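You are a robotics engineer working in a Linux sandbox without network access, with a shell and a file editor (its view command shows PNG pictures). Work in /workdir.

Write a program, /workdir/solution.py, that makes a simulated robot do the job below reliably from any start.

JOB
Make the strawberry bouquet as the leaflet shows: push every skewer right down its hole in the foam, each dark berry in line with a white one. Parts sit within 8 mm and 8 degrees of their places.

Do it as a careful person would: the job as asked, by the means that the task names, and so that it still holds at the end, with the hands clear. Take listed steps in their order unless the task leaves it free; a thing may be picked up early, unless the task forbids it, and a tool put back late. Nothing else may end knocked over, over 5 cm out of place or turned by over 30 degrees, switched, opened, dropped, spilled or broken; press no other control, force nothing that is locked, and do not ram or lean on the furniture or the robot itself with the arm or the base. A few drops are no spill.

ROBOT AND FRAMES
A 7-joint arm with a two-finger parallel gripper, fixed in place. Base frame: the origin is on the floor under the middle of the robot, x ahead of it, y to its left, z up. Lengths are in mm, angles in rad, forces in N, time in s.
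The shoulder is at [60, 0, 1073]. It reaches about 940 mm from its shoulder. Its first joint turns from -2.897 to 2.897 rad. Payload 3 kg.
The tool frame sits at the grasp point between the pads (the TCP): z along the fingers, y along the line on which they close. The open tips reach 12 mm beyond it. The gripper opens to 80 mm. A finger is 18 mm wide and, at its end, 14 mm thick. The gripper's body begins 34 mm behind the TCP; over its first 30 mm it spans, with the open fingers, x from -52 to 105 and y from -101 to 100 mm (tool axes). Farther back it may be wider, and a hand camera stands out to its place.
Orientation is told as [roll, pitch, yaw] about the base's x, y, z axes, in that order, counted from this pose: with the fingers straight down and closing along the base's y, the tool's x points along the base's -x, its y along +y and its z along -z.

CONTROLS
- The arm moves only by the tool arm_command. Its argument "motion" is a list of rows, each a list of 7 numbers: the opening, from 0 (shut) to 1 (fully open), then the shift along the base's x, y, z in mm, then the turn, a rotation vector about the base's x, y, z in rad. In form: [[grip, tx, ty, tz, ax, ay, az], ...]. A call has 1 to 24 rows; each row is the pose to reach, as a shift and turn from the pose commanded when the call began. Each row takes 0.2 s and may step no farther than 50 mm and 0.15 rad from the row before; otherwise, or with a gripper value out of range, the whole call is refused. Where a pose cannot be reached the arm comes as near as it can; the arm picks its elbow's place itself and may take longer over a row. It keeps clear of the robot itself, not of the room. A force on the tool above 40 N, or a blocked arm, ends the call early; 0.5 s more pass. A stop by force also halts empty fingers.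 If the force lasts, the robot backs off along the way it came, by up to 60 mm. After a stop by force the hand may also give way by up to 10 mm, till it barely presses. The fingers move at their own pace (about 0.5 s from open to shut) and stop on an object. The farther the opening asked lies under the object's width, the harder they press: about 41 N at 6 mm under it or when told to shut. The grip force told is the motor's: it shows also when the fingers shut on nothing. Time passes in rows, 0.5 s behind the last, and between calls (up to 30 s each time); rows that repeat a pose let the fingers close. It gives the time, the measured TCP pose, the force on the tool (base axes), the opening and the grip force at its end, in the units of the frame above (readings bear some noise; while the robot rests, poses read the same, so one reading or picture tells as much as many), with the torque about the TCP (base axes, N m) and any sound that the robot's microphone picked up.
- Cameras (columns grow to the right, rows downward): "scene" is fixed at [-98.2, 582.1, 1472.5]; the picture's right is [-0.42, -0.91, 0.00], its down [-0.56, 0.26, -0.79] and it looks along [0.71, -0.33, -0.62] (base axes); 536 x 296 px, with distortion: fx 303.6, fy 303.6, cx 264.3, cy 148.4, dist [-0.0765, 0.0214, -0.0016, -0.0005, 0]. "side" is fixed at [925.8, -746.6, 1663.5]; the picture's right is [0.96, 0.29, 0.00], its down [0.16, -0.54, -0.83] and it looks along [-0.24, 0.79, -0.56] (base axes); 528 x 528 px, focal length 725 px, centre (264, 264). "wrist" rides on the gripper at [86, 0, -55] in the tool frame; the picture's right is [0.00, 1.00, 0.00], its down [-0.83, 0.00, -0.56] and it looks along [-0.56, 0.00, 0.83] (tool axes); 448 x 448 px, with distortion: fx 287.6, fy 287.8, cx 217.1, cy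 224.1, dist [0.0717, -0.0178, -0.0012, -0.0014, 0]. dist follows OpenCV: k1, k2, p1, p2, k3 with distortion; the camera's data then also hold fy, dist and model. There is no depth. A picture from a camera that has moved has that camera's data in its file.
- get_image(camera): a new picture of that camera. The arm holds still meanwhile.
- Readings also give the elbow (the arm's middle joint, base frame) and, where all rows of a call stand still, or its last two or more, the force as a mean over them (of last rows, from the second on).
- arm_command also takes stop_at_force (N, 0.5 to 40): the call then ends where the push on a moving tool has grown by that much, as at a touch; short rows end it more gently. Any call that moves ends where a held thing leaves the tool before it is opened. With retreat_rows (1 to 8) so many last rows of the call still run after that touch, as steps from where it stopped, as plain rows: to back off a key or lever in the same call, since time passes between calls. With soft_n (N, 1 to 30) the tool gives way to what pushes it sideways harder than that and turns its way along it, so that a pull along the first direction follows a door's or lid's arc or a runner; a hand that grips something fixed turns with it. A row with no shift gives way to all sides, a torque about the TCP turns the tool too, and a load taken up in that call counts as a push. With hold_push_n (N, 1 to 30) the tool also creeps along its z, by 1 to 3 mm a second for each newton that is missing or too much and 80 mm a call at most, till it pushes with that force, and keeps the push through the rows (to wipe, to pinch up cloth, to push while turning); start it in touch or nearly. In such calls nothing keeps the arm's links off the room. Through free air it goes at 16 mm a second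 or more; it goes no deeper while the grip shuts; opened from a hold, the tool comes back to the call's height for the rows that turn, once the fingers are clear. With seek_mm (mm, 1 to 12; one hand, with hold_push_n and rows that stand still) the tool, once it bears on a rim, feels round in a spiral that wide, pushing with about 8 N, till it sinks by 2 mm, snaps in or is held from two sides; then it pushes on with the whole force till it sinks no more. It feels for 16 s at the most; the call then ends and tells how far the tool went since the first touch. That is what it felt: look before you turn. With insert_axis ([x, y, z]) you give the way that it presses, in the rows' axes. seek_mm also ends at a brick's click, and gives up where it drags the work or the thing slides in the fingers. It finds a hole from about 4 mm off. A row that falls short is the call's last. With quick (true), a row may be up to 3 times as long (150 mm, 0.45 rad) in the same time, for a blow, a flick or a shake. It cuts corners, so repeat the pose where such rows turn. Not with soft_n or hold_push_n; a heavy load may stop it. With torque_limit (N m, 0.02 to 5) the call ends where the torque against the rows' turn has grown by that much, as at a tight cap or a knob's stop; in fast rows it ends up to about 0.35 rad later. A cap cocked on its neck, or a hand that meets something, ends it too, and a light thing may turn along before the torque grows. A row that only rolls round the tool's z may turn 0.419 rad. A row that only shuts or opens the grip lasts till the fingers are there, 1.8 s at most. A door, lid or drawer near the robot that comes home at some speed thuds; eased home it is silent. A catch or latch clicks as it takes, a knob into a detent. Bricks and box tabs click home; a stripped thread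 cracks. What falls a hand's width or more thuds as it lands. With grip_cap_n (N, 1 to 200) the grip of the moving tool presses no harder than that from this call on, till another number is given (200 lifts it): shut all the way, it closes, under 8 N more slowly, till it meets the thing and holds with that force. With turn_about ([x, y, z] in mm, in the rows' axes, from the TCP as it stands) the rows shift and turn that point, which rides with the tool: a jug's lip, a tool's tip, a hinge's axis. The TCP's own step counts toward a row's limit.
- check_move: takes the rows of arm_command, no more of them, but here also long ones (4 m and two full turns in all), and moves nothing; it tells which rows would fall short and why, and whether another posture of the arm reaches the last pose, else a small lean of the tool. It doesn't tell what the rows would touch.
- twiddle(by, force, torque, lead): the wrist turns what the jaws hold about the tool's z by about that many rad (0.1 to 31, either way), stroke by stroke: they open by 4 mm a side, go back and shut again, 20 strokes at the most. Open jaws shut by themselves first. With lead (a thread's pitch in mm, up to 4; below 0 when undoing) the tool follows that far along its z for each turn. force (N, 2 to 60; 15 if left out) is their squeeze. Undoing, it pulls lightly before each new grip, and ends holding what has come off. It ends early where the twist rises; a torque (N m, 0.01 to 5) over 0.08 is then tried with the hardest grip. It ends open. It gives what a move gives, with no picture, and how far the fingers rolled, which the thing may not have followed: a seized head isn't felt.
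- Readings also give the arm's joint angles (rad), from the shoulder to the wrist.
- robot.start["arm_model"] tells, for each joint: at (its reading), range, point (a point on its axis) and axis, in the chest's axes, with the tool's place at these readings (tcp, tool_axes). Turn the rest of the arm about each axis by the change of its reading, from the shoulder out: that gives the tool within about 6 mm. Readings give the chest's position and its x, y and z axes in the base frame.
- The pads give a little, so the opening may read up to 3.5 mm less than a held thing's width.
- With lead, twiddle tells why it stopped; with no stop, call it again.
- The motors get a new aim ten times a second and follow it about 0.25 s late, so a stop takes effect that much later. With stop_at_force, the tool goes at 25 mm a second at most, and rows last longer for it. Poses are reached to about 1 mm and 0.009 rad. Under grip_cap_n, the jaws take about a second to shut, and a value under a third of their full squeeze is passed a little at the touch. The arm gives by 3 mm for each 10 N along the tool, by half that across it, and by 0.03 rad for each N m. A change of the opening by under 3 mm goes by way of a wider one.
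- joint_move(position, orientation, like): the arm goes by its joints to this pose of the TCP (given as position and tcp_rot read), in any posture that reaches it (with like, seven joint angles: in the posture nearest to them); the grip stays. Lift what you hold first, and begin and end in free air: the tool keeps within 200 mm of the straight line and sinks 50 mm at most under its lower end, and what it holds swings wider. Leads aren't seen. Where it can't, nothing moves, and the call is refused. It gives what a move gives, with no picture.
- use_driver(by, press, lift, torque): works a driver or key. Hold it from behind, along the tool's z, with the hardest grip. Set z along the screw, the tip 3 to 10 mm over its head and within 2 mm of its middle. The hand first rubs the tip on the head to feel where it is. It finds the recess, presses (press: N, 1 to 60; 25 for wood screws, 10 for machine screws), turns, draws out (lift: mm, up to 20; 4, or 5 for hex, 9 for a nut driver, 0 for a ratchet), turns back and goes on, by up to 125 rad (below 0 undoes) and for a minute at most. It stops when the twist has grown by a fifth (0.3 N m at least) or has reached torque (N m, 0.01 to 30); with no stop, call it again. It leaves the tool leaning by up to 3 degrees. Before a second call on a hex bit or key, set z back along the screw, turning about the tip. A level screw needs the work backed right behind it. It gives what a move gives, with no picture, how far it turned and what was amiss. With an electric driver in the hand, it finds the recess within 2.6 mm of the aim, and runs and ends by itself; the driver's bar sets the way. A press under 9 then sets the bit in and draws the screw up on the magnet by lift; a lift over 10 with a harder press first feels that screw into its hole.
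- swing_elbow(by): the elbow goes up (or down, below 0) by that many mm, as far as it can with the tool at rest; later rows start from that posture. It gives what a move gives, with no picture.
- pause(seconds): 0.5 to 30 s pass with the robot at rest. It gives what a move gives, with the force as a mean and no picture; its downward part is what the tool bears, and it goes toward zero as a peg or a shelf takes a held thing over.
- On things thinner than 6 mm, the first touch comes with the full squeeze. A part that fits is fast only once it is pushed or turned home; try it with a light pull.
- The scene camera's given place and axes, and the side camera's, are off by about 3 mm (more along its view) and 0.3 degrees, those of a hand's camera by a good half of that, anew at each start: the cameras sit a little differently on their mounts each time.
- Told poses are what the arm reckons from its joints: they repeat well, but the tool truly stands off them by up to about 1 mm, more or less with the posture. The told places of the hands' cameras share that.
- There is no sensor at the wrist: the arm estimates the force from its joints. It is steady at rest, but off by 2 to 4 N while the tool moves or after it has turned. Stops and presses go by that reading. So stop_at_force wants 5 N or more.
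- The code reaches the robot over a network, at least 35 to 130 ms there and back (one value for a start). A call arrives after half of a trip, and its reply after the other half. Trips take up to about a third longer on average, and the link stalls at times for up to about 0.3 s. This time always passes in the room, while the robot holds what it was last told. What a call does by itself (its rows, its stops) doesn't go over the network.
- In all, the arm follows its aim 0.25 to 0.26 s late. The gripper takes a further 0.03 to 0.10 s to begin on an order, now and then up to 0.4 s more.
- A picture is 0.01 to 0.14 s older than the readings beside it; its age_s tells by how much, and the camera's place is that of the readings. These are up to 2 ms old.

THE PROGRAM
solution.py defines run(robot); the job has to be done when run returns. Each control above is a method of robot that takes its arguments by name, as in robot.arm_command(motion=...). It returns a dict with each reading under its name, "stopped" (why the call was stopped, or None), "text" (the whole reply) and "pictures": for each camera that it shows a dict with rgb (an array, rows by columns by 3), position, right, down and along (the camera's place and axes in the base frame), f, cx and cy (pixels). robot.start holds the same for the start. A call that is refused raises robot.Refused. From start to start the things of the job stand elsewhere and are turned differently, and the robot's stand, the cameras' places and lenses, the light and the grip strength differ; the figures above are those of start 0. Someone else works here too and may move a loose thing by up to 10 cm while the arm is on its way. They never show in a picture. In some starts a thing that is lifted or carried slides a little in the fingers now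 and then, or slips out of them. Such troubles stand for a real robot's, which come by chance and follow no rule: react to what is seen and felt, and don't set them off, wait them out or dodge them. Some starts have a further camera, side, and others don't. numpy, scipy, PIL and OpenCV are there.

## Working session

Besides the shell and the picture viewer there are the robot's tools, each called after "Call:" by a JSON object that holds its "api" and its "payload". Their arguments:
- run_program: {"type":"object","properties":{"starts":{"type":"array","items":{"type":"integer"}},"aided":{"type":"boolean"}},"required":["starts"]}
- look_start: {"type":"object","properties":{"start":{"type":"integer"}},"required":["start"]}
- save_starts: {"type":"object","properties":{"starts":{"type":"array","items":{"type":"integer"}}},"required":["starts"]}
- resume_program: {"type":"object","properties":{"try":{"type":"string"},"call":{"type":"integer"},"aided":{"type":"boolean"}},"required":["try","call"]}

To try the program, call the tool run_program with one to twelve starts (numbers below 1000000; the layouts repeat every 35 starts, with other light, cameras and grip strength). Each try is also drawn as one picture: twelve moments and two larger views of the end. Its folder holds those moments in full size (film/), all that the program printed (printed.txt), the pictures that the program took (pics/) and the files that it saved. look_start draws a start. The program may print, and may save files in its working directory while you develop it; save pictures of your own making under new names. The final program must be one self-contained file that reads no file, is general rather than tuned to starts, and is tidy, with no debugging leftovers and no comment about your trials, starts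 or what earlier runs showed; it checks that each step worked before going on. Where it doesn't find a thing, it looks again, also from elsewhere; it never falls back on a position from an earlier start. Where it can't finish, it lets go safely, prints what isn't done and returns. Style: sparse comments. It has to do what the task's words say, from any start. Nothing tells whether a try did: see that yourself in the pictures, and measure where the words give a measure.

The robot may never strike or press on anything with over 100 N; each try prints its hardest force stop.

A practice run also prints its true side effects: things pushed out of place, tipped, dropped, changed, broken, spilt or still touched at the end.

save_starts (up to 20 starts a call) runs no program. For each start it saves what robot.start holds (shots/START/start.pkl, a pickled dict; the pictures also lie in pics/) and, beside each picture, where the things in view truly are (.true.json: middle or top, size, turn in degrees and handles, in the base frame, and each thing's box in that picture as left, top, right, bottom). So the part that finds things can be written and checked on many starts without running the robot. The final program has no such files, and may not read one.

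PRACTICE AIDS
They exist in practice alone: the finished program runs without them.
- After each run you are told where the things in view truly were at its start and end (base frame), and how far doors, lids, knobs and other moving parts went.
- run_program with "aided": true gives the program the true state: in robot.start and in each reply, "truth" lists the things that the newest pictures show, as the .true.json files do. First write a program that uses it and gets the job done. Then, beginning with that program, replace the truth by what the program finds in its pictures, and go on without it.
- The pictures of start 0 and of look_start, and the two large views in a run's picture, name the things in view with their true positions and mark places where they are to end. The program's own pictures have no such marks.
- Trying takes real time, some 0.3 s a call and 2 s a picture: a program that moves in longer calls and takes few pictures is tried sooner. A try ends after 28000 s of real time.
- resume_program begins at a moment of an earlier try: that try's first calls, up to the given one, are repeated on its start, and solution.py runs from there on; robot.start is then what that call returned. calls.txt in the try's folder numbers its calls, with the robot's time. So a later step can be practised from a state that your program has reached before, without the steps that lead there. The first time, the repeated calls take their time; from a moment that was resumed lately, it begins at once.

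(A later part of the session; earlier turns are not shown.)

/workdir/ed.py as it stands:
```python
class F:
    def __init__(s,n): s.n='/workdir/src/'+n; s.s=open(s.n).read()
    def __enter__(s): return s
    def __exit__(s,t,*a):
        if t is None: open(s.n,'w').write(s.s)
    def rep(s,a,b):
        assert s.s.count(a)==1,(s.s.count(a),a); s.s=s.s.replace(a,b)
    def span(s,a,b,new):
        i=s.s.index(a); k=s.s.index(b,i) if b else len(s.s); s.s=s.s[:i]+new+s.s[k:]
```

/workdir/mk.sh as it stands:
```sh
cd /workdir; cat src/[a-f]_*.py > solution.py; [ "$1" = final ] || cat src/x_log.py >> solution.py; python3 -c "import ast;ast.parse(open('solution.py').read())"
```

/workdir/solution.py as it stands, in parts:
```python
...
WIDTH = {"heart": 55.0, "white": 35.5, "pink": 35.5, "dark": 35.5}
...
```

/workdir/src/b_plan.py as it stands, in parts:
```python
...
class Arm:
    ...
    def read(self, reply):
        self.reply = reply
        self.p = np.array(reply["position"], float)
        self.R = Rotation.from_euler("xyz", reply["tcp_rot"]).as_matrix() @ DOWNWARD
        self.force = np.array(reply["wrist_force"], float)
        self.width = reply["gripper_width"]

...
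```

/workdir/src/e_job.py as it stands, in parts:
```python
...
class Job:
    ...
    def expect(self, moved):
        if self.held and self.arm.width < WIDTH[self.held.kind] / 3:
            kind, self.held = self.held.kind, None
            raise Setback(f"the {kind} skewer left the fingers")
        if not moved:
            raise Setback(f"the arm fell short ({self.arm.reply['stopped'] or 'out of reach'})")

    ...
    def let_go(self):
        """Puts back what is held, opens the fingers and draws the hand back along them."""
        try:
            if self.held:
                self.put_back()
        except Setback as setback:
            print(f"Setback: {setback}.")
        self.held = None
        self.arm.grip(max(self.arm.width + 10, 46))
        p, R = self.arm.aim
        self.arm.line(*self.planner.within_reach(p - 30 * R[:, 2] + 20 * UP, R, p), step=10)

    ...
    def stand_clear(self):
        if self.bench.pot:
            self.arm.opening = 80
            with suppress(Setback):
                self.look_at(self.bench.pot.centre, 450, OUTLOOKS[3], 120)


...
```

```bash
cd /workdir && cat src/c_view.py src/d_find.py; python3 rep.py 14 x | tail -40
```

```text
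class View:
    """A wrist picture. mount holds the camera's shift and turn off its told place, in its own axes."""

    def __init__(self, picture, mount, cast=None):
        self.told = (np.array(picture["position"], float),
                     np.array([picture[k] for k in ("right", "down", "along")], float))
        self.remount(mount)
        self.f = np.array([picture["f"], picture.get("fy", picture["f"])])
        self.middle = np.array([picture["cx"], picture["cy"]])
        self.dist = np.array(picture.get("dist", np.zeros(5)), float)
        rgb = cv2.GaussianBlur(np.float32(picture["rgb"]), (0, 0), 0.6)
        self.size = np.array(rgb.shape[1::-1])
        self.cast = colour_cast(rgb) if cast is None else cast
        self.rgb = rgb / np.float32(self.cast)
        self.log = np.log(self.rgb + 6)
        self.grey = self.log.mean(2)
        self.red = self.log[..., 0] - self.log[..., 1]
        self.yellow = self.log[..., 1] - self.log[..., 2]

    def remount(self, mount):
        self.eye = self.told[0] + mount[:3] @ self.told[1]
        self.axes = Rotation.from_rotvec(mount[3:]).as_matrix() @ self.told[1]

    def project(self, points):
        q = (points - self.eye) @ self.axes.T
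        x, y = (np.clip(q[..., i] / np.maximum(q[..., 2], 1), -1.3, 1.3) for i in (0, 1))
        k1, k2, p1, p2, k3 = self.dist
        r = x * x + y * y
        bend = 1 + r * (k1 + r * (k2 + r * k3))
        return self.middle + self.f * np.stack([x * bend + 2 * p1 * x * y + p2 * (r + 2 * x * x),
                                                y * bend + 2 * p2 * x * y + p1 * (r + 2 * y * y)], -1)

    def rays(self, pixels):
        flat = ((np.asarray(pixels, float) - self.middle) / self.f).reshape(-1, 1, 2)
        flat = cv2.undistortPoints(flat, np.eye(3), self.dist)[:, 0]
        return unit(np.c_[flat, np.ones(len(flat))] @ self.axes)

    def on_level(self, pixels, z):
        rays = self.rays(pixels)
        return self.eye + rays * ((z - self.eye[2]) / np.minimum(rays[:, 2:], -1e-3))

    def scale(self, points):
        """Pixels per mm at these points."""
        return self.f[0] / np.maximum((points - self.eye) @ self.axes[2], 1)

    def inside(self, pixels, margin=3):
        return ((pixels >= margin) & (pixels < self.size - 1 - margin)).all(-1)

    def sees(self, points, balls):
        return self.inside(self.project(points)) & (sight_gap(self.eye, points, balls) > 0)

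    def edges(self, image, pixels, normals, reach):
        """Along each normal, the place and steepness of the steepest rise (of change, in colour)."""
        steps = np.arange(-reach - 1, reach + 1.01, 0.5)
        values = sample(image, pixels[:, None] + steps[:, None] * normals[:, None])
        slope = (values[:, 2:] - values[:, :-2])
        if slope.ndim == 3:
            slope = np.linalg.norm(slope, axis=2)
        peak = slope[:, 1:-1].argmax(1) + 1
        left, top, right = (slope[np.arange(len(peak)), peak + k] for k in (-1, 0, 1))
        shift = steps[peak + 1] + np.clip(0.25 * (right - left) / np.maximum(2 * top - left - right, 1e-6), -.5, .5)
        return pixels + shift[:, None] * normals, np.where(top >= np.maximum(left, right), top, 0)


def sample(image, pixels):
    flat = np.float32(pixels).reshape(-1, 2)
    padded = np.resize(flat, (len(flat) // 512 + 1, 512, 2))
    values = cv2.remap(image, padded, None, cv2.INTER_LINEAR, borderMode=cv2.BORDER_REPLICATE)
    return values.reshape(-1, *image.shape[2:])[:len(flat)].reshape(pixels.shape[:-1] + image.shape[2:])


def colour_cast(rgb):
    """The commonest tint among the bright, nearly grey pixels."""
    pixels = rgb[::3, ::3].reshape(-1, 3)
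    pixels = np.log(pixels[(pixels.min(1) > 60) & (pixels.max(1) < 245)])
    tints = pixels - pixels.mean(1, keepdims=True)
    cast = np.zeros(3)
    for radius in (0.2, 0.12, 0.08):
        near = np.linalg.norm(tints - cast, axis=1) < radius
        if near.sum() > 50:
            cast = np.median(tints[near], axis=0)
    return np.exp(cast)


def sight_gap(eye, points, balls):
    """How far each line of sight passes from the nearest ball."""
    flat = points.reshape(-1, 3)
    if not len(balls):
        return np.full(points.shape[:-1], np.inf)
    eyes = np.broadcast_to(eye, points.shape).reshape(-1, 3)
    gaps = rod_distance(np.float32(balls[:, :3].T[:, None]), eyes, flat, 0) - balls[:, 3]
    return gaps.min(1).reshape(points.shape[:-1])


def outward(outline):
    """Unit normals of closed convex outlines (..., points, 2)."""
    along = np.roll(outline, -1, -2) - np.roll(outline, 1, -2)
    normal = unit(along[..., ::-1] * [1, -1])
    return normal * np.sign(dot(normal, outline - outline.mean(-2, keepdims=True)))[..., None]


def peaks(image, least, apart):
    rows, columns = np.nonzero((image > least) & (image >= cv2.dilate(image, np.ones((apart, apart)))))
    order = np.argsort(-image[rows, columns])
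    return np.c_[columns, rows][order]


def dark_spots(view):
    """Small round dark spots on a bright, grey ground."""
    response = np.zeros_like(view.grey)
    for sigma in (1.6, 2.4, 3.6, 5.2):
        blurred = cv2.GaussianBlur(view.grey, (0, 0), sigma)
        xx, yy, xy = (cv2.Sobel(blurred, -1, *d, scale=sigma ** 2 / 4) for d in ((2, 0), (0, 2), (1, 1)))
        response = np.maximum(response, (xx + yy) / 2 - np.hypot((xx - yy) / 2, xy))
    ground = cv2.medianBlur(np.uint8(np.clip(view.rgb, 0, 255)), 31).astype(float)
    plain = (ground.min(2) > 0.85 * ground.max(2)) & (ground.min(2) > 0.55 * np.percentile(ground.min(2), 98))
    return peaks(response * plain, 0.07, 7)[:150].astype(float)


def find_pot(view, levels):
    """The pot whose hole pattern best fits the dark spots, with its foam within these heights."""
    pixels = dark_spots(view)
    if len(pixels) < 5:
        return None
    level = np.mean(levels)
    spots = (view.on_level(pixels, level) - view.eye)[:, :2] @ [1, 1j]
    pattern = Pot(np.zeros(3), 0.0).mouths()[1:, :2] @ [1, 1j]
    tree = cKDTree(np.c_[spots.real, spots.imag])
    pairs = tree.query_pairs(100, output_type="ndarray")
    first, second = spots[np.r_[pairs, pairs[:, ::-1]].T]
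    ends = np.array([(0, 1), (0, 4), (0, 5), (4, 5), (4, 8), (5, 8), (8, 9)])
    turn = ((second - first)[:, None] / (pattern[ends[:, 1]] - pattern[ends[:, 0]]))
    centre = first[:, None] - turn * pattern[ends[:, 0]]
    z = view.eye[2] + (level - view.eye[2]) / np.abs(turn)
    fits = (z > levels[0]) & (z < levels[1])
    if not fits.any():
        return None
    turn, centre, z = turn[fits], centre[fits], z[fits]
    holes = centre[:, None] + turn[:, None] * pattern
    miss = tree.query(np.stack([holes.real, holes.imag], -1))[0] / np.abs(turn)[:, None]
    score = np.maximum(1 - (miss / 4.5) ** 2, 0).sum(1)
    best = score.argmax()
    if score[best] < 5.5:
        return None
    offset = centre[best] / abs(turn[best])
    return Pot(np.array([view.eye[0] + offset.real, view.eye[1] + offset.imag, z[best]]), np.angle(turn[best]))


def sight_holes(view, pot, balls):
    """The holes whose rims show plainly near their expected places, and their middles in the picture."""
    circle = heading(np.arange(24) * np.pi / 12) * MOUTH_RADIUS
    bright = np.ascontiguousarray(view.rgb[..., 2])
    holes, middles = [], []
    for hole, mouth in enumerate(pot.mouths()):
        clear = view.sees(mouth + circle, balls)
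        if hole == 0 or clear.sum() < 12:
            continue
        rim, scale = view.project(mouth + circle), view.scale(mouth)
        normals = outward(rim)
        foam = np.percentile(sample(bright, view.project(mouth + 1.9 * circle)), 70)
        design = np.c_[normals, np.ones(24)]
        fit = np.zeros(3)
        for reach in (3.5, 2.0, 1.2):
            found, slope = view.edges(bright, rim + fit[:2], normals, max(reach * scale, 1.5))
            offset, good = dot(found - rim, normals), clear & (slope > 0.07 * foam)
            for limit in (np.inf, 1.5, 0.8, 0.6):
                used = good & (np.abs(design @ fit - offset) < limit * max(scale, 1))
                fit = np.linalg.solve(design[used].T @ design[used] + np.diag([.01, .01, 2]),
                                      design[used].T @ offset[used])
        if used.sum() >= 13 and abs(fit[2]) < 0.9 * max(scale, 1):
            holes.append(hole)
            middles.append(view.project(mouth) + fit[:2])
    return holes, np.reshape(middles, (-1, 2))


def track_pot(view, pot, balls, least=4):
    """The pot's place refitted to this view, or None if it isn't about where it was."""
    holes, middles = sight_holes(view, pot, balls)
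    if len(holes) < least:
        return None
    seen = view.on_level(middles, pot.centre[2])

    def moved(x):
        return Pot(pot.centre + [x[0], x[1], 0], pot.yaw + x[2] / 50)

    fit = least_squares(lambda x: (moved(x).mouths()[holes] - seen)[:, :2].ravel(), np.zeros(3),
                        loss="cauchy", f_scale=0.5)
    agree = np.linalg.norm(fit.fun.reshape(-1, 2), axis=1) < 1.2
    return moved(fit.x) if agree.sum() >= max(least, 0.6 * len(holes)) else None


def calibrate(sightings, pot):
    """The pot's place and the camera's mount, from (view, holes, middles) taken from several sides."""
    spread = np.array([1.8, 1.8, 2.5, 0.003, 0.003, 0.003])
    wobble = np.array([0.35, 0.35, 0.35, 0.001, 0.001, 0.001])

    def moved(x):
        return Pot(pot.centre + x[:3], pot.yaw + x[3] / 50)

    def misfit(x):
        mouths, errors = moved(x).mouths(), []
        for (view, holes, middles), own in zip(sightings, x[10:].reshape(-1, 6)):
            view.remount(x[4:10] * spread + own * wobble)
            errors.append((view.project(mouths[holes]) - middles).ravel() / 0.25)
        return np.concatenate([*errors, x[4:]])

    fit = least_squares(misfit, np.zeros(10 + 6 * len(sightings)))
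    if np.abs(fit.x[4:]).max() > 5 or np.sqrt(np.mean(fit.fun ** 2)) > 2:
        raise Setback("the views of the pot disagree")
    return moved(fit.x), fit.x[4:10] * spread


def silhouette(view, cloud, count):
    """Evenly spread points of the convex outline that a body shows to the camera."""
    pixels = view.project(cloud)
    hull = cv2.convexHull(np.float32(pixels), returnPoints=False)[:, 0]
    ring = np.r_[hull, hull[0]]
    run = np.r_[0, np.cumsum(np.linalg.norm(np.diff(pixels[ring], axis=0), axis=1))]
    at = np.linspace(0, run[-1], count, endpoint=False)
    return np.stack([np.interp(at, run, cloud[ring, i]) for i in range(3)], 1)


def fit_outline(view, image, outline, x, spread, reaches, least, usable):
    """The x that brings outline(x) onto the picture's edges, and which of its points then lie on one."""
    prior = np.eye(len(x)) * (5 / np.asarray(spread)) ** 2
    for reach in reaches:
        pixels = view.project(outline(x))
        normals = outward(pixels)
        found, slope = view.edges(image, pixels, normals, reach)
        offset, good = dot(found - pixels, normals), usable & view.inside(found) & (slope > least)
        design = np.stack([dot(view.project(outline(x + e)) - pixels, normals) for e in np.eye(len(x))], 1)
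        step = np.zeros(len(x))
        for _ in range(8):
            weighted = design.T * good / (1 + ((design @ step - offset) / max(reach / 3, 0.8)) ** 2)
            step = np.linalg.solve(weighted @ design + prior, weighted @ offset - prior @ x)
        x = x + step
    return x, good & (np.abs(design @ step - offset) < reaches[-1] * 0.7)


def track_stand(view, stand, balls):
    """The stand's place refitted to this view, or None if it isn't about where it was."""
    for reaches in ((14, 7), (4, 2)):
        points = silhouette(view, stand.corners(), 160)
        local = (points - stand.centre) @ frame(UP, heading(stand.yaw))
        usable = view.sees(points, balls)

        def moved(x):
            return Stand(stand.centre + [x[0], x[1], 0], stand.yaw + x[2] / 100)

        x, agree = fit_outline(view, -view.yellow, lambda x: moved(x).at(local), np.zeros(3), 100, reaches,
                               0.04, usable)
        stand = moved(x)
    sides = [np.abs(local[:, i] - s * STAND_SIZE[i] / 2) < 1 for i in (0, 1) for s in (-1, 1)]
    shown = sum((agree & side).sum() >= 8 for side in sides)
    return stand if shown >= 3 and agree.sum() > 0.55 * usable.sum() else None


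def wooden_blocks(view, level):
    """Rough places of wooden things of about a stand's size, with their tops at this level; best first."""
    cell = 6.0
    span = np.arange(-110, 111) * cell
    plan = np.stack([*np.meshgrid(span + view.eye[0], span + view.eye[1]), np.full((221, 221), level - 8)], -1)
    pixels = view.project(plan)
    wood = np.clip((view.yellow - 0.15) / 0.2, 0, 1) * (view.yellow > 1.3 * view.red)
    wood = np.float32(sample(wood, pixels) * view.inside(pixels))
    x, y = np.meshgrid(span[85:136], span[85:136])
    yaws, scores = np.arange(0, np.pi, np.pi / 30), []
    for c, s in zip(np.cos(yaws), np.sin(yaws)):
        beyond = np.maximum(np.abs(c * x + s * y) - STAND_SIZE[0] / 2, np.abs(c * y - s * x) - STAND_SIZE[1] / 2)
        top, around = beyond < 0, (beyond > 5) & (beyond < 30)
        scores.append(cv2.filter2D(wood, -1, top / top.sum() - around / around.sum()))
    best, blocks = np.argmax(scores, 0), []
    for i, j in peaks(np.max(scores, 0), 0.3, 41):
        centre = np.r_[plan[j, i, :2], level]
        if all(np.linalg.norm(centre - block.centre) > STAND_SIZE[1] for block in blocks):
            blocks.append(Stand(centre, yaws[best[j, i]]))
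    return blocks


def slot_offset(view, mouth):
    """How far the dark mouth of an empty slot lies from where it is expected."""
    x, y = np.meshgrid(*[np.arange(-6, 6.1, 0.4)] * 2)
    offsets = np.stack([x, y, 0 * x], -1).reshape(-1, 3)
    grey = sample(view.grey, view.project(mouth + offsets))
    dark = np.clip(np.median(grey) - 0.35 - grey, 0, 0.2)
    return dark @ offsets / (dark.sum() + 0.5)


def head_cloud(skewer):
    if skewer.kind == "heart":
        t = np.linspace(-2.5, 2.5, 70)
        depth = 20.5 - 1.72 * (13 * np.cos(t) - 5 * np.cos(2 * t) - 2 * np.cos(3 * t) - np.cos(4 * t))
        face = skewer.below_top(depth) + np.outer(27.2 * np.sin(t) ** 3, skewer.across)
        half = 2.5 * np.cross(skewer.axis, skewer.across)
        return np.r_[face + half, face - half]
    ring = heading(np.arange(36) * np.pi / 18) @ frame(skewer.axis, skewer.across).T
    return (skewer.below_top(BERRY_PROFILE[:, :1]) + BERRY_PROFILE[:, 1:, None] * ring).reshape(-1, 3)


def likeness(log, kind):
    """From 0 to 1, how well each pixel's colour suits this kind of head."""
    def above(values, level):
        return np.clip((values - level) / 0.08 + 0.5, 0, 1)

    red, yellow = log[..., 0] - log[..., 1], log[..., 1] - log[..., 2]
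    if kind == "heart":
        return above(red, 0.6) * above(-yellow, -0.15)
    if kind == "white":
        return above(-np.abs(red), -0.16) * above(-np.abs(yellow), -0.2)
    if kind == "pink":
        return above(red - yellow, 0.22) * above(-red, -0.75) * above(-yellow, -0.04)
    return above(red, 0.12) * above(yellow, -0.03) * above(1.3 * red - yellow, 0)


def locate_head(view, skewer, ways, ranges, balls):
    """The shift that brings the head onto its outline in the picture, and how well it fits, from 0 to 1.

    The search runs along the three ways (rows), each within its range.
    """
    scale = view.scale(skewer.waist)
    smooth = cv2.medianBlur(np.uint8(np.clip(view.rgb, 0, 255)), 2 * int(min(2 * scale, 7)) + 1)
    smooth = view.log if skewer.kind == "heart" else np.log(np.float32(smooth) + 6)
    colour = likeness(smooth, skewer.kind)
    image = np.dstack([smooth, 0.35 * colour])

    cloud = head_cloud(skewer)
    points = silhouette(view, cloud, 60)
    normals = outward(view.project(points)) * max(scale, 1.5)
    grid = np.stack(np.meshgrid(*(np.linspace(low, high, int((high - low) / 1.5) + 2) for low, high in ranges)), -1)
    grid = grid.reshape(-1, 3)
    pixels = view.project(points + (grid @ ways)[:, None])
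    contrast = np.linalg.norm(sample(image, pixels + normals) - sample(image, pixels - normals), axis=2)
    inner, outer = (sample(colour, pixels + side * 1.5 * normals) for side in (-1, 1))
    score = np.tanh(contrast / 0.25) * (0.3 + 0.7 * inner) + 0.7 * (inner - outer)
    score = np.where(view.inside(pixels), score, 0.8) * view.sees(points, balls)
    x = grid[score.sum(1).argmax()]

    points = silhouette(view, cloud + x @ ways, 90) - x @ ways
    usable = view.sees(points + x @ ways, balls)
    if usable.sum() < 25:
        return x @ ways, 0.0
    x, agree = fit_outline(view, image, lambda x: points + x @ ways, x, np.ptp(ranges, axis=1) / 3,
                           np.maximum(np.array([1.8, 1.2]) * scale, 1.5), 0.025, usable)
    pixels, middle = view.project(points + x @ ways)[usable], view.project(skewer.waist + x @ ways)
    filling = sample(colour, middle + np.multiply.outer([0.4, 0.6, 0.8], pixels - middle)).mean()
    return x @ ways, agree.sum() / usable.sum() * min(filling / (0.55 if skewer.kind == "heart" else 0.8), 1) ** 2


def trace_stick(view, skewer, sweep=0.5):
    """The skewer turned about its head onto the stick in the picture, and whether a plain end showed."""
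    tan = np.log((view.rgb[..., :2].mean(2) + 40) / (view.rgb[..., 2] + 40))
    to_head, pixel = skewer.waist - view.eye, 1 / view.f[0]
    axes = frame(to_head, -skewer.axis)

    def arc_to(points):
        return np.arctan2((points - view.eye) @ axes[:, 0], (points - view.eye) @ axes[:, 2])

    def ray(bearing, arc, aside=0.0):
        bearing, arc, aside = (v[..., None] for v in np.broadcast_arrays(bearing, arc, aside))
        out = heading(bearing[..., 0])
        return (np.sin(arc) * out + np.cos(arc) * UP + aside * np.cross(UP, out)) @ axes.T

    def read(image, *place):
        return sample(image, view.project(view.eye + 100 * ray(*place)))

    # The stick is the unbroken tan ridge that runs out from behind the head and its leaves.
    leaves = skewer.below_top(52) + 12 * frame(skewer.axis, -to_head)[:, 0]
    arcs = np.arange(arc_to(np.r_[head_cloud(skewer), [leaves]]).max() + 3 * pixel, 1.3, pixel)
    stick = skewer.below_top(np.arange(45, LENGTH[skewer.kind]))
    half = np.interp(arcs, arc_to(stick), STICK_RADIUS / np.linalg.norm(stick - view.eye, axis=1))
    bearings, steps = np.arange(-sweep, sweep, 0.004)[:, None], np.arange(len(arcs))
    flanks = [side * (half + 2.2 * pixel) for side in (-1, 1)]
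    core = (read(tan, bearings, arcs, 0.5 * half) + read(tan, bearings, arcs, -0.5 * half)) / 2
    ridge = sum(np.tanh(np.maximum(core - read(tan, bearings, arcs, flank), 0) / 0.25) for flank in flanks) / 2
    middle = read(view.log, bearings, arcs)
    contrast = np.min([np.linalg.norm(middle - read(view.log, bearings, arcs, flank), axis=2) for flank in flanks], 0)
    wood = (core > 0.09) | (contrast > 0.2) & (ridge > 0.14)
    wood &= view.inside(view.project(view.eye + 100 * ray(bearings, arcs)), 0)
    ends = (~wood & ~np.roll(wood, -1, 1) & (steps >= 7)).argmax(1)
    run = steps < ends[:, None]
    score = (ridge * run).sum(1) * (1 - 0.5 * np.abs(bearings[:, 0]))
    best = score.argmax()
    if score[best] < 4:
        return None, False
    near, end = slice(max(best - 7, 0), best + 8), ends[best]
    weight = ridge[near] @ (run[best] * steps ** 2)
    bearing = np.average(bearings[near, 0], weights=np.maximum(weight - 0.8 * weight.max(), 0))

    def tip_at(arc):
        way, reach = ray(bearing, arc), LENGTH[skewer.kind] - WAIST[skewer.kind]
        beyond = np.sqrt(max(reach ** 2 - to_head @ to_head + (way @ to_head) ** 2, 0))
        return view.eye + way * (way @ to_head + beyond)

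    def change(arc, aside, before, beyond):
        return np.linalg.norm(read(view.log, bearing, arc - before * pixel, aside)
                              - read(view.log, bearing, arc + beyond * pixel, aside), axis=1)

    # At its end the colour changes sharply to that of the ground.
    offsets = np.arange(-6, 6.1, 0.25) * pixel
    drop = change(arcs[end] + offsets, 0, 1.5, 1.5)
    last = arcs[end] + offsets[drop.argmax()]
    breadth = change(last, offsets, 3, 2) + 1e-6
    bearing += np.average(offsets, weights=np.clip(breadth / breadth.max() - 0.25, 0, 0.25)) / np.sin(last)
    before, beyond = (read(tan, bearing, last + pixel * span).mean() for span in (-np.r_[3:9], np.r_[2:5]))
    tip = tip_at(last - 0.5 * half[end])
    shown = (drop.max() > 0.1 and before - beyond > 0.05 and ridge[best, max(end - 12, 0):end - 2].mean() > 0.2
             and view.inside(view.project(tip), 5))
    if not shown:
        tip = tip_at(arc_to(skewer.tip))
    axis = unit(skewer.waist - tip)
    return Skewer(skewer.kind, tip, axis, frame(axis, skewer.across)[:, 0]), shown


def head_drift(before, after, skewer):
    """By how many pixels the pattern of the held head has moved between two views."""
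    mask = np.zeros(after.grey.shape, np.uint8)
    cv2.fillConvexPoly(mask, np.int32(after.project(silhouette(after, head_cloud(skewer), 40))), 1)
    mask = cv2.erode(mask, np.ones((11, 11)), borderValue=0)
    pixels = np.argwhere(mask)[::3, ::-1]
    patterns = []
    for view in (before, after):
        detail = view.grey - cv2.medianBlur(np.uint8(view.grey * 44), 11) / np.float32(44)
        patterns.append(cv2.GaussianBlur(np.tanh(detail / 0.2), (0, 0), 1.0))
    shifts = np.stack(np.meshgrid(np.arange(-4, 4.1, 0.5), np.arange(-6, 6.1, 0.25)), -1).reshape(-1, 2)
    old, new = sample(patterns[0], pixels), sample(patterns[1], pixels + shifts[:, None])
    match = unit(new - new.mean(1, keepdims=True)) @ unit(old - old.mean())
    best = (match - 0.003 * np.abs(shifts).sum(1)).argmax()
    return np.linalg.norm(shifts[best]) if match[best] > 0.25 else np.inf


def pad_balls(p, R, width):
    local = [(x, side * (width / 2 + 6), z) for side in (-1, 1) for x in (-4, 5) for z in (-14, -4, 6)]
    return np.c_[p + local @ R.T, np.full(12, 8.0)]


def heart_turn(view, heart):
    """From a view from above, by how much the heart is turned from the given one; None if it doesn't show."""
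    x, y = np.meshgrid(*[np.arange(-42, 42, 0.5)] * 2)
    plan = heart.waist + np.stack([x, y, 0 * x], -1) @ frame(UP, heart.across).T
    red = np.uint8(sample(likeness(view.log, "heart"), view.project(plan)) > 0.5)
    _, labels, stats, _ = cv2.connectedComponentsWithStats(cv2.morphologyEx(red, cv2.MORPH_CLOSE, np.ones((7, 7))))
    if len(stats) < 2:
        return None
    blob = labels == 1 + stats[1:, cv2.CC_STAT_AREA].argmax()
    spread, ways = np.linalg.eigh(np.cov(x[blob], y[blob], bias=True))
    return wrap(bearing_of(ways[:, 1]), np.pi) if spread[1] > 130 and spread[0] < 16 else None
== runs/014_start23 473.7 OK worst 3.2 heart 1.0 [] | stages 13 unseen 6 jm 4 press 3
== runs/014_start24 463.7 OK worst 3.0 heart 0.0 [] | stages 13 unseen 5 jm 6 press 2
== runs/014_start25 477.7 OK worst 2.8 heart 0.0 [] | stages 13 unseen 9 jm 2 press 0
== runs/014_start26 474.6 OK worst 2.0 heart 0.0 [] | stages 15 unseen 5 jm 4 press 2
== runs/014_start27 459.7 OK worst 2.2 heart 1.0 [] | stages 13 unseen 7 jm 5 press 2
== runs/014_start28 471.7 OK worst 2.0 heart 0.0 [] | stages 13 unseen 9 jm 2 press 1
== runs/014_start29 500.2 OK worst 3.2 heart 0.0 [] | stages 15 unseen 10 jm 3 press 0
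== runs/014_start30 462.3 OK worst 3.0 heart 0.0 [] | stages 13 unseen 9 jm 6 press 1
== runs/014_start31 541.7 OK worst 2.8 heart 0.0 [] | stages 18 unseen 9 jm 8 press 1
== runs/014_start32 513.4 OK worst 2.2 heart 0.0 [] | stages 16 unseen 8 jm 3 press 2
== runs/014_start33 515.7 OK worst 1.6 heart 0.0 [] | stages 15 unseen 9 jm 6 press 2
== runs/014_start34 497.8 OK worst 2.2 heart 0.0 [] | stages 13 unseen 8 jm 6 press 3
```

```bash
cd /workdir && python3 - <<'E'
from ed import F
with F('e_job.py') as f:
    f.rep("self.arm.width < WIDTH[self.held.kind] / 3","self.arm.width < WIDTH[self.held.kind] / 2")
    f.rep("""        except Setback as setback:
            print(f"Setback: {setback}.")
        self.held = None""","""        except (Setback, self.robot.Refused) as setback:
            print(f"Setback: {setback}.")
        self.held = None""")
    f.rep("with suppress(Setback):","with suppress(Setback, self.robot.Refused):")
E
sh mk.sh final; wc -l solution.py; awk 'length>120' solution.py | wc -l; grep -n "truth\|open(\|pickle\|imwrite\|savez" solution.py; python3 -m pyflakes solution.py 2>&1 | head; grep -n "self.force\|arm.force" solution.py; grep -n "#" solution.py
```

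```text
1449 solution.py
0
python3.13: No module named pyflakes
367:        self.force = np.array(reply["wrist_force"], float)
14:# Sizes of the parts, in mm.
27:# Kind, radius, bearing and outward tilt of each hole in the foam.
33:# The arm: link lengths, the shortest and longest shoulder-to-wrist span and the last joint's usable range.
128:    centre: np.ndarray  # middle of the foam's top
154:    centre: np.ndarray  # middle of the top face
156:    stock: dict = field(default_factory=dict)  # the kind of skewer in each slot
789:    # The stick is the unbroken tan ridge that runs out from behind the head and its leaves.
821:    # At its end the colour changes sharply to that of the ground.
872:PATIENCE = 5  # setbacks in a row before giving up
873:# Ways to look at a thing: the tool's lean away from the robot and to the left, and its roll.
996:        self.held = None  # the skewer in the fingers, in the tool's frame
997:        self.grip_record = None  # a view and the opening when its head's place there was last known
998:        self.origin = None  # the stand and slot that it came from
1000:    # Moving and looking
1046:    # Finding the pot, the stands and the skewers
1068:        # The heart faces the robot across the line of the stands.
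1149:    # One skewer
1354:    # The whole bouquet
```

```bash
cd /workdir && python3 - <<'E'
from ed import F
with F('b_plan.py') as f:
    f.rep("""        self.force = np.array(reply["wrist_force"], float)\n""","")
E
grep -n "force" src/x_log.py; sh mk.sh final; python3 - <<'E'
import ast,re,collections
s=open('/workdir/solution.py').read()
t=ast.parse(s)
names=[]
for n in ast.walk(t):
    if isinstance(n,(ast.FunctionDef,ast.ClassDef)): names.append(n.name)
for n in t.body:
    if isinstance(n,ast.Assign):
        for x in ast.walk(n.targets[0]):
            if isinstance(x,ast.Name): names.append(x.id)
    if isinstance(n,(ast.Import,ast.ImportFrom)):
        names+= [a.asname or a.name for a in n.names]
for n in names:
    c=len(re.findall(r'\b'+n+r'\b',s))
    if c<2: print('unused',n)
# unused locals
for f in ast.walk(t):
    if isinstance(f,ast.FunctionDef):
        st={x.id for x in ast.walk(f) if isinstance(x,ast.Name) and isinstance(x.ctx,ast.Store)}|{a.arg for a in f.args.args}
        ld={x.id for x in ast.walk(f) if isinstance(x,ast.Name) and isinstance(x.ctx,ast.Load)}
        u=st-ld-{'_','self'}
        if u: print(f.name,u)
E
python3 -c "import solution"
```

```text
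44:                    bad=extra or np.linalg.norm(o['wrist_force'])>14
45:                    say('!!' if bad else '  ',S['n'],n,tag,o['position'],'F',o['wrist_force'],'w',o['gripper_width'],'q',np.array(o['joint angles']),*extra)
```

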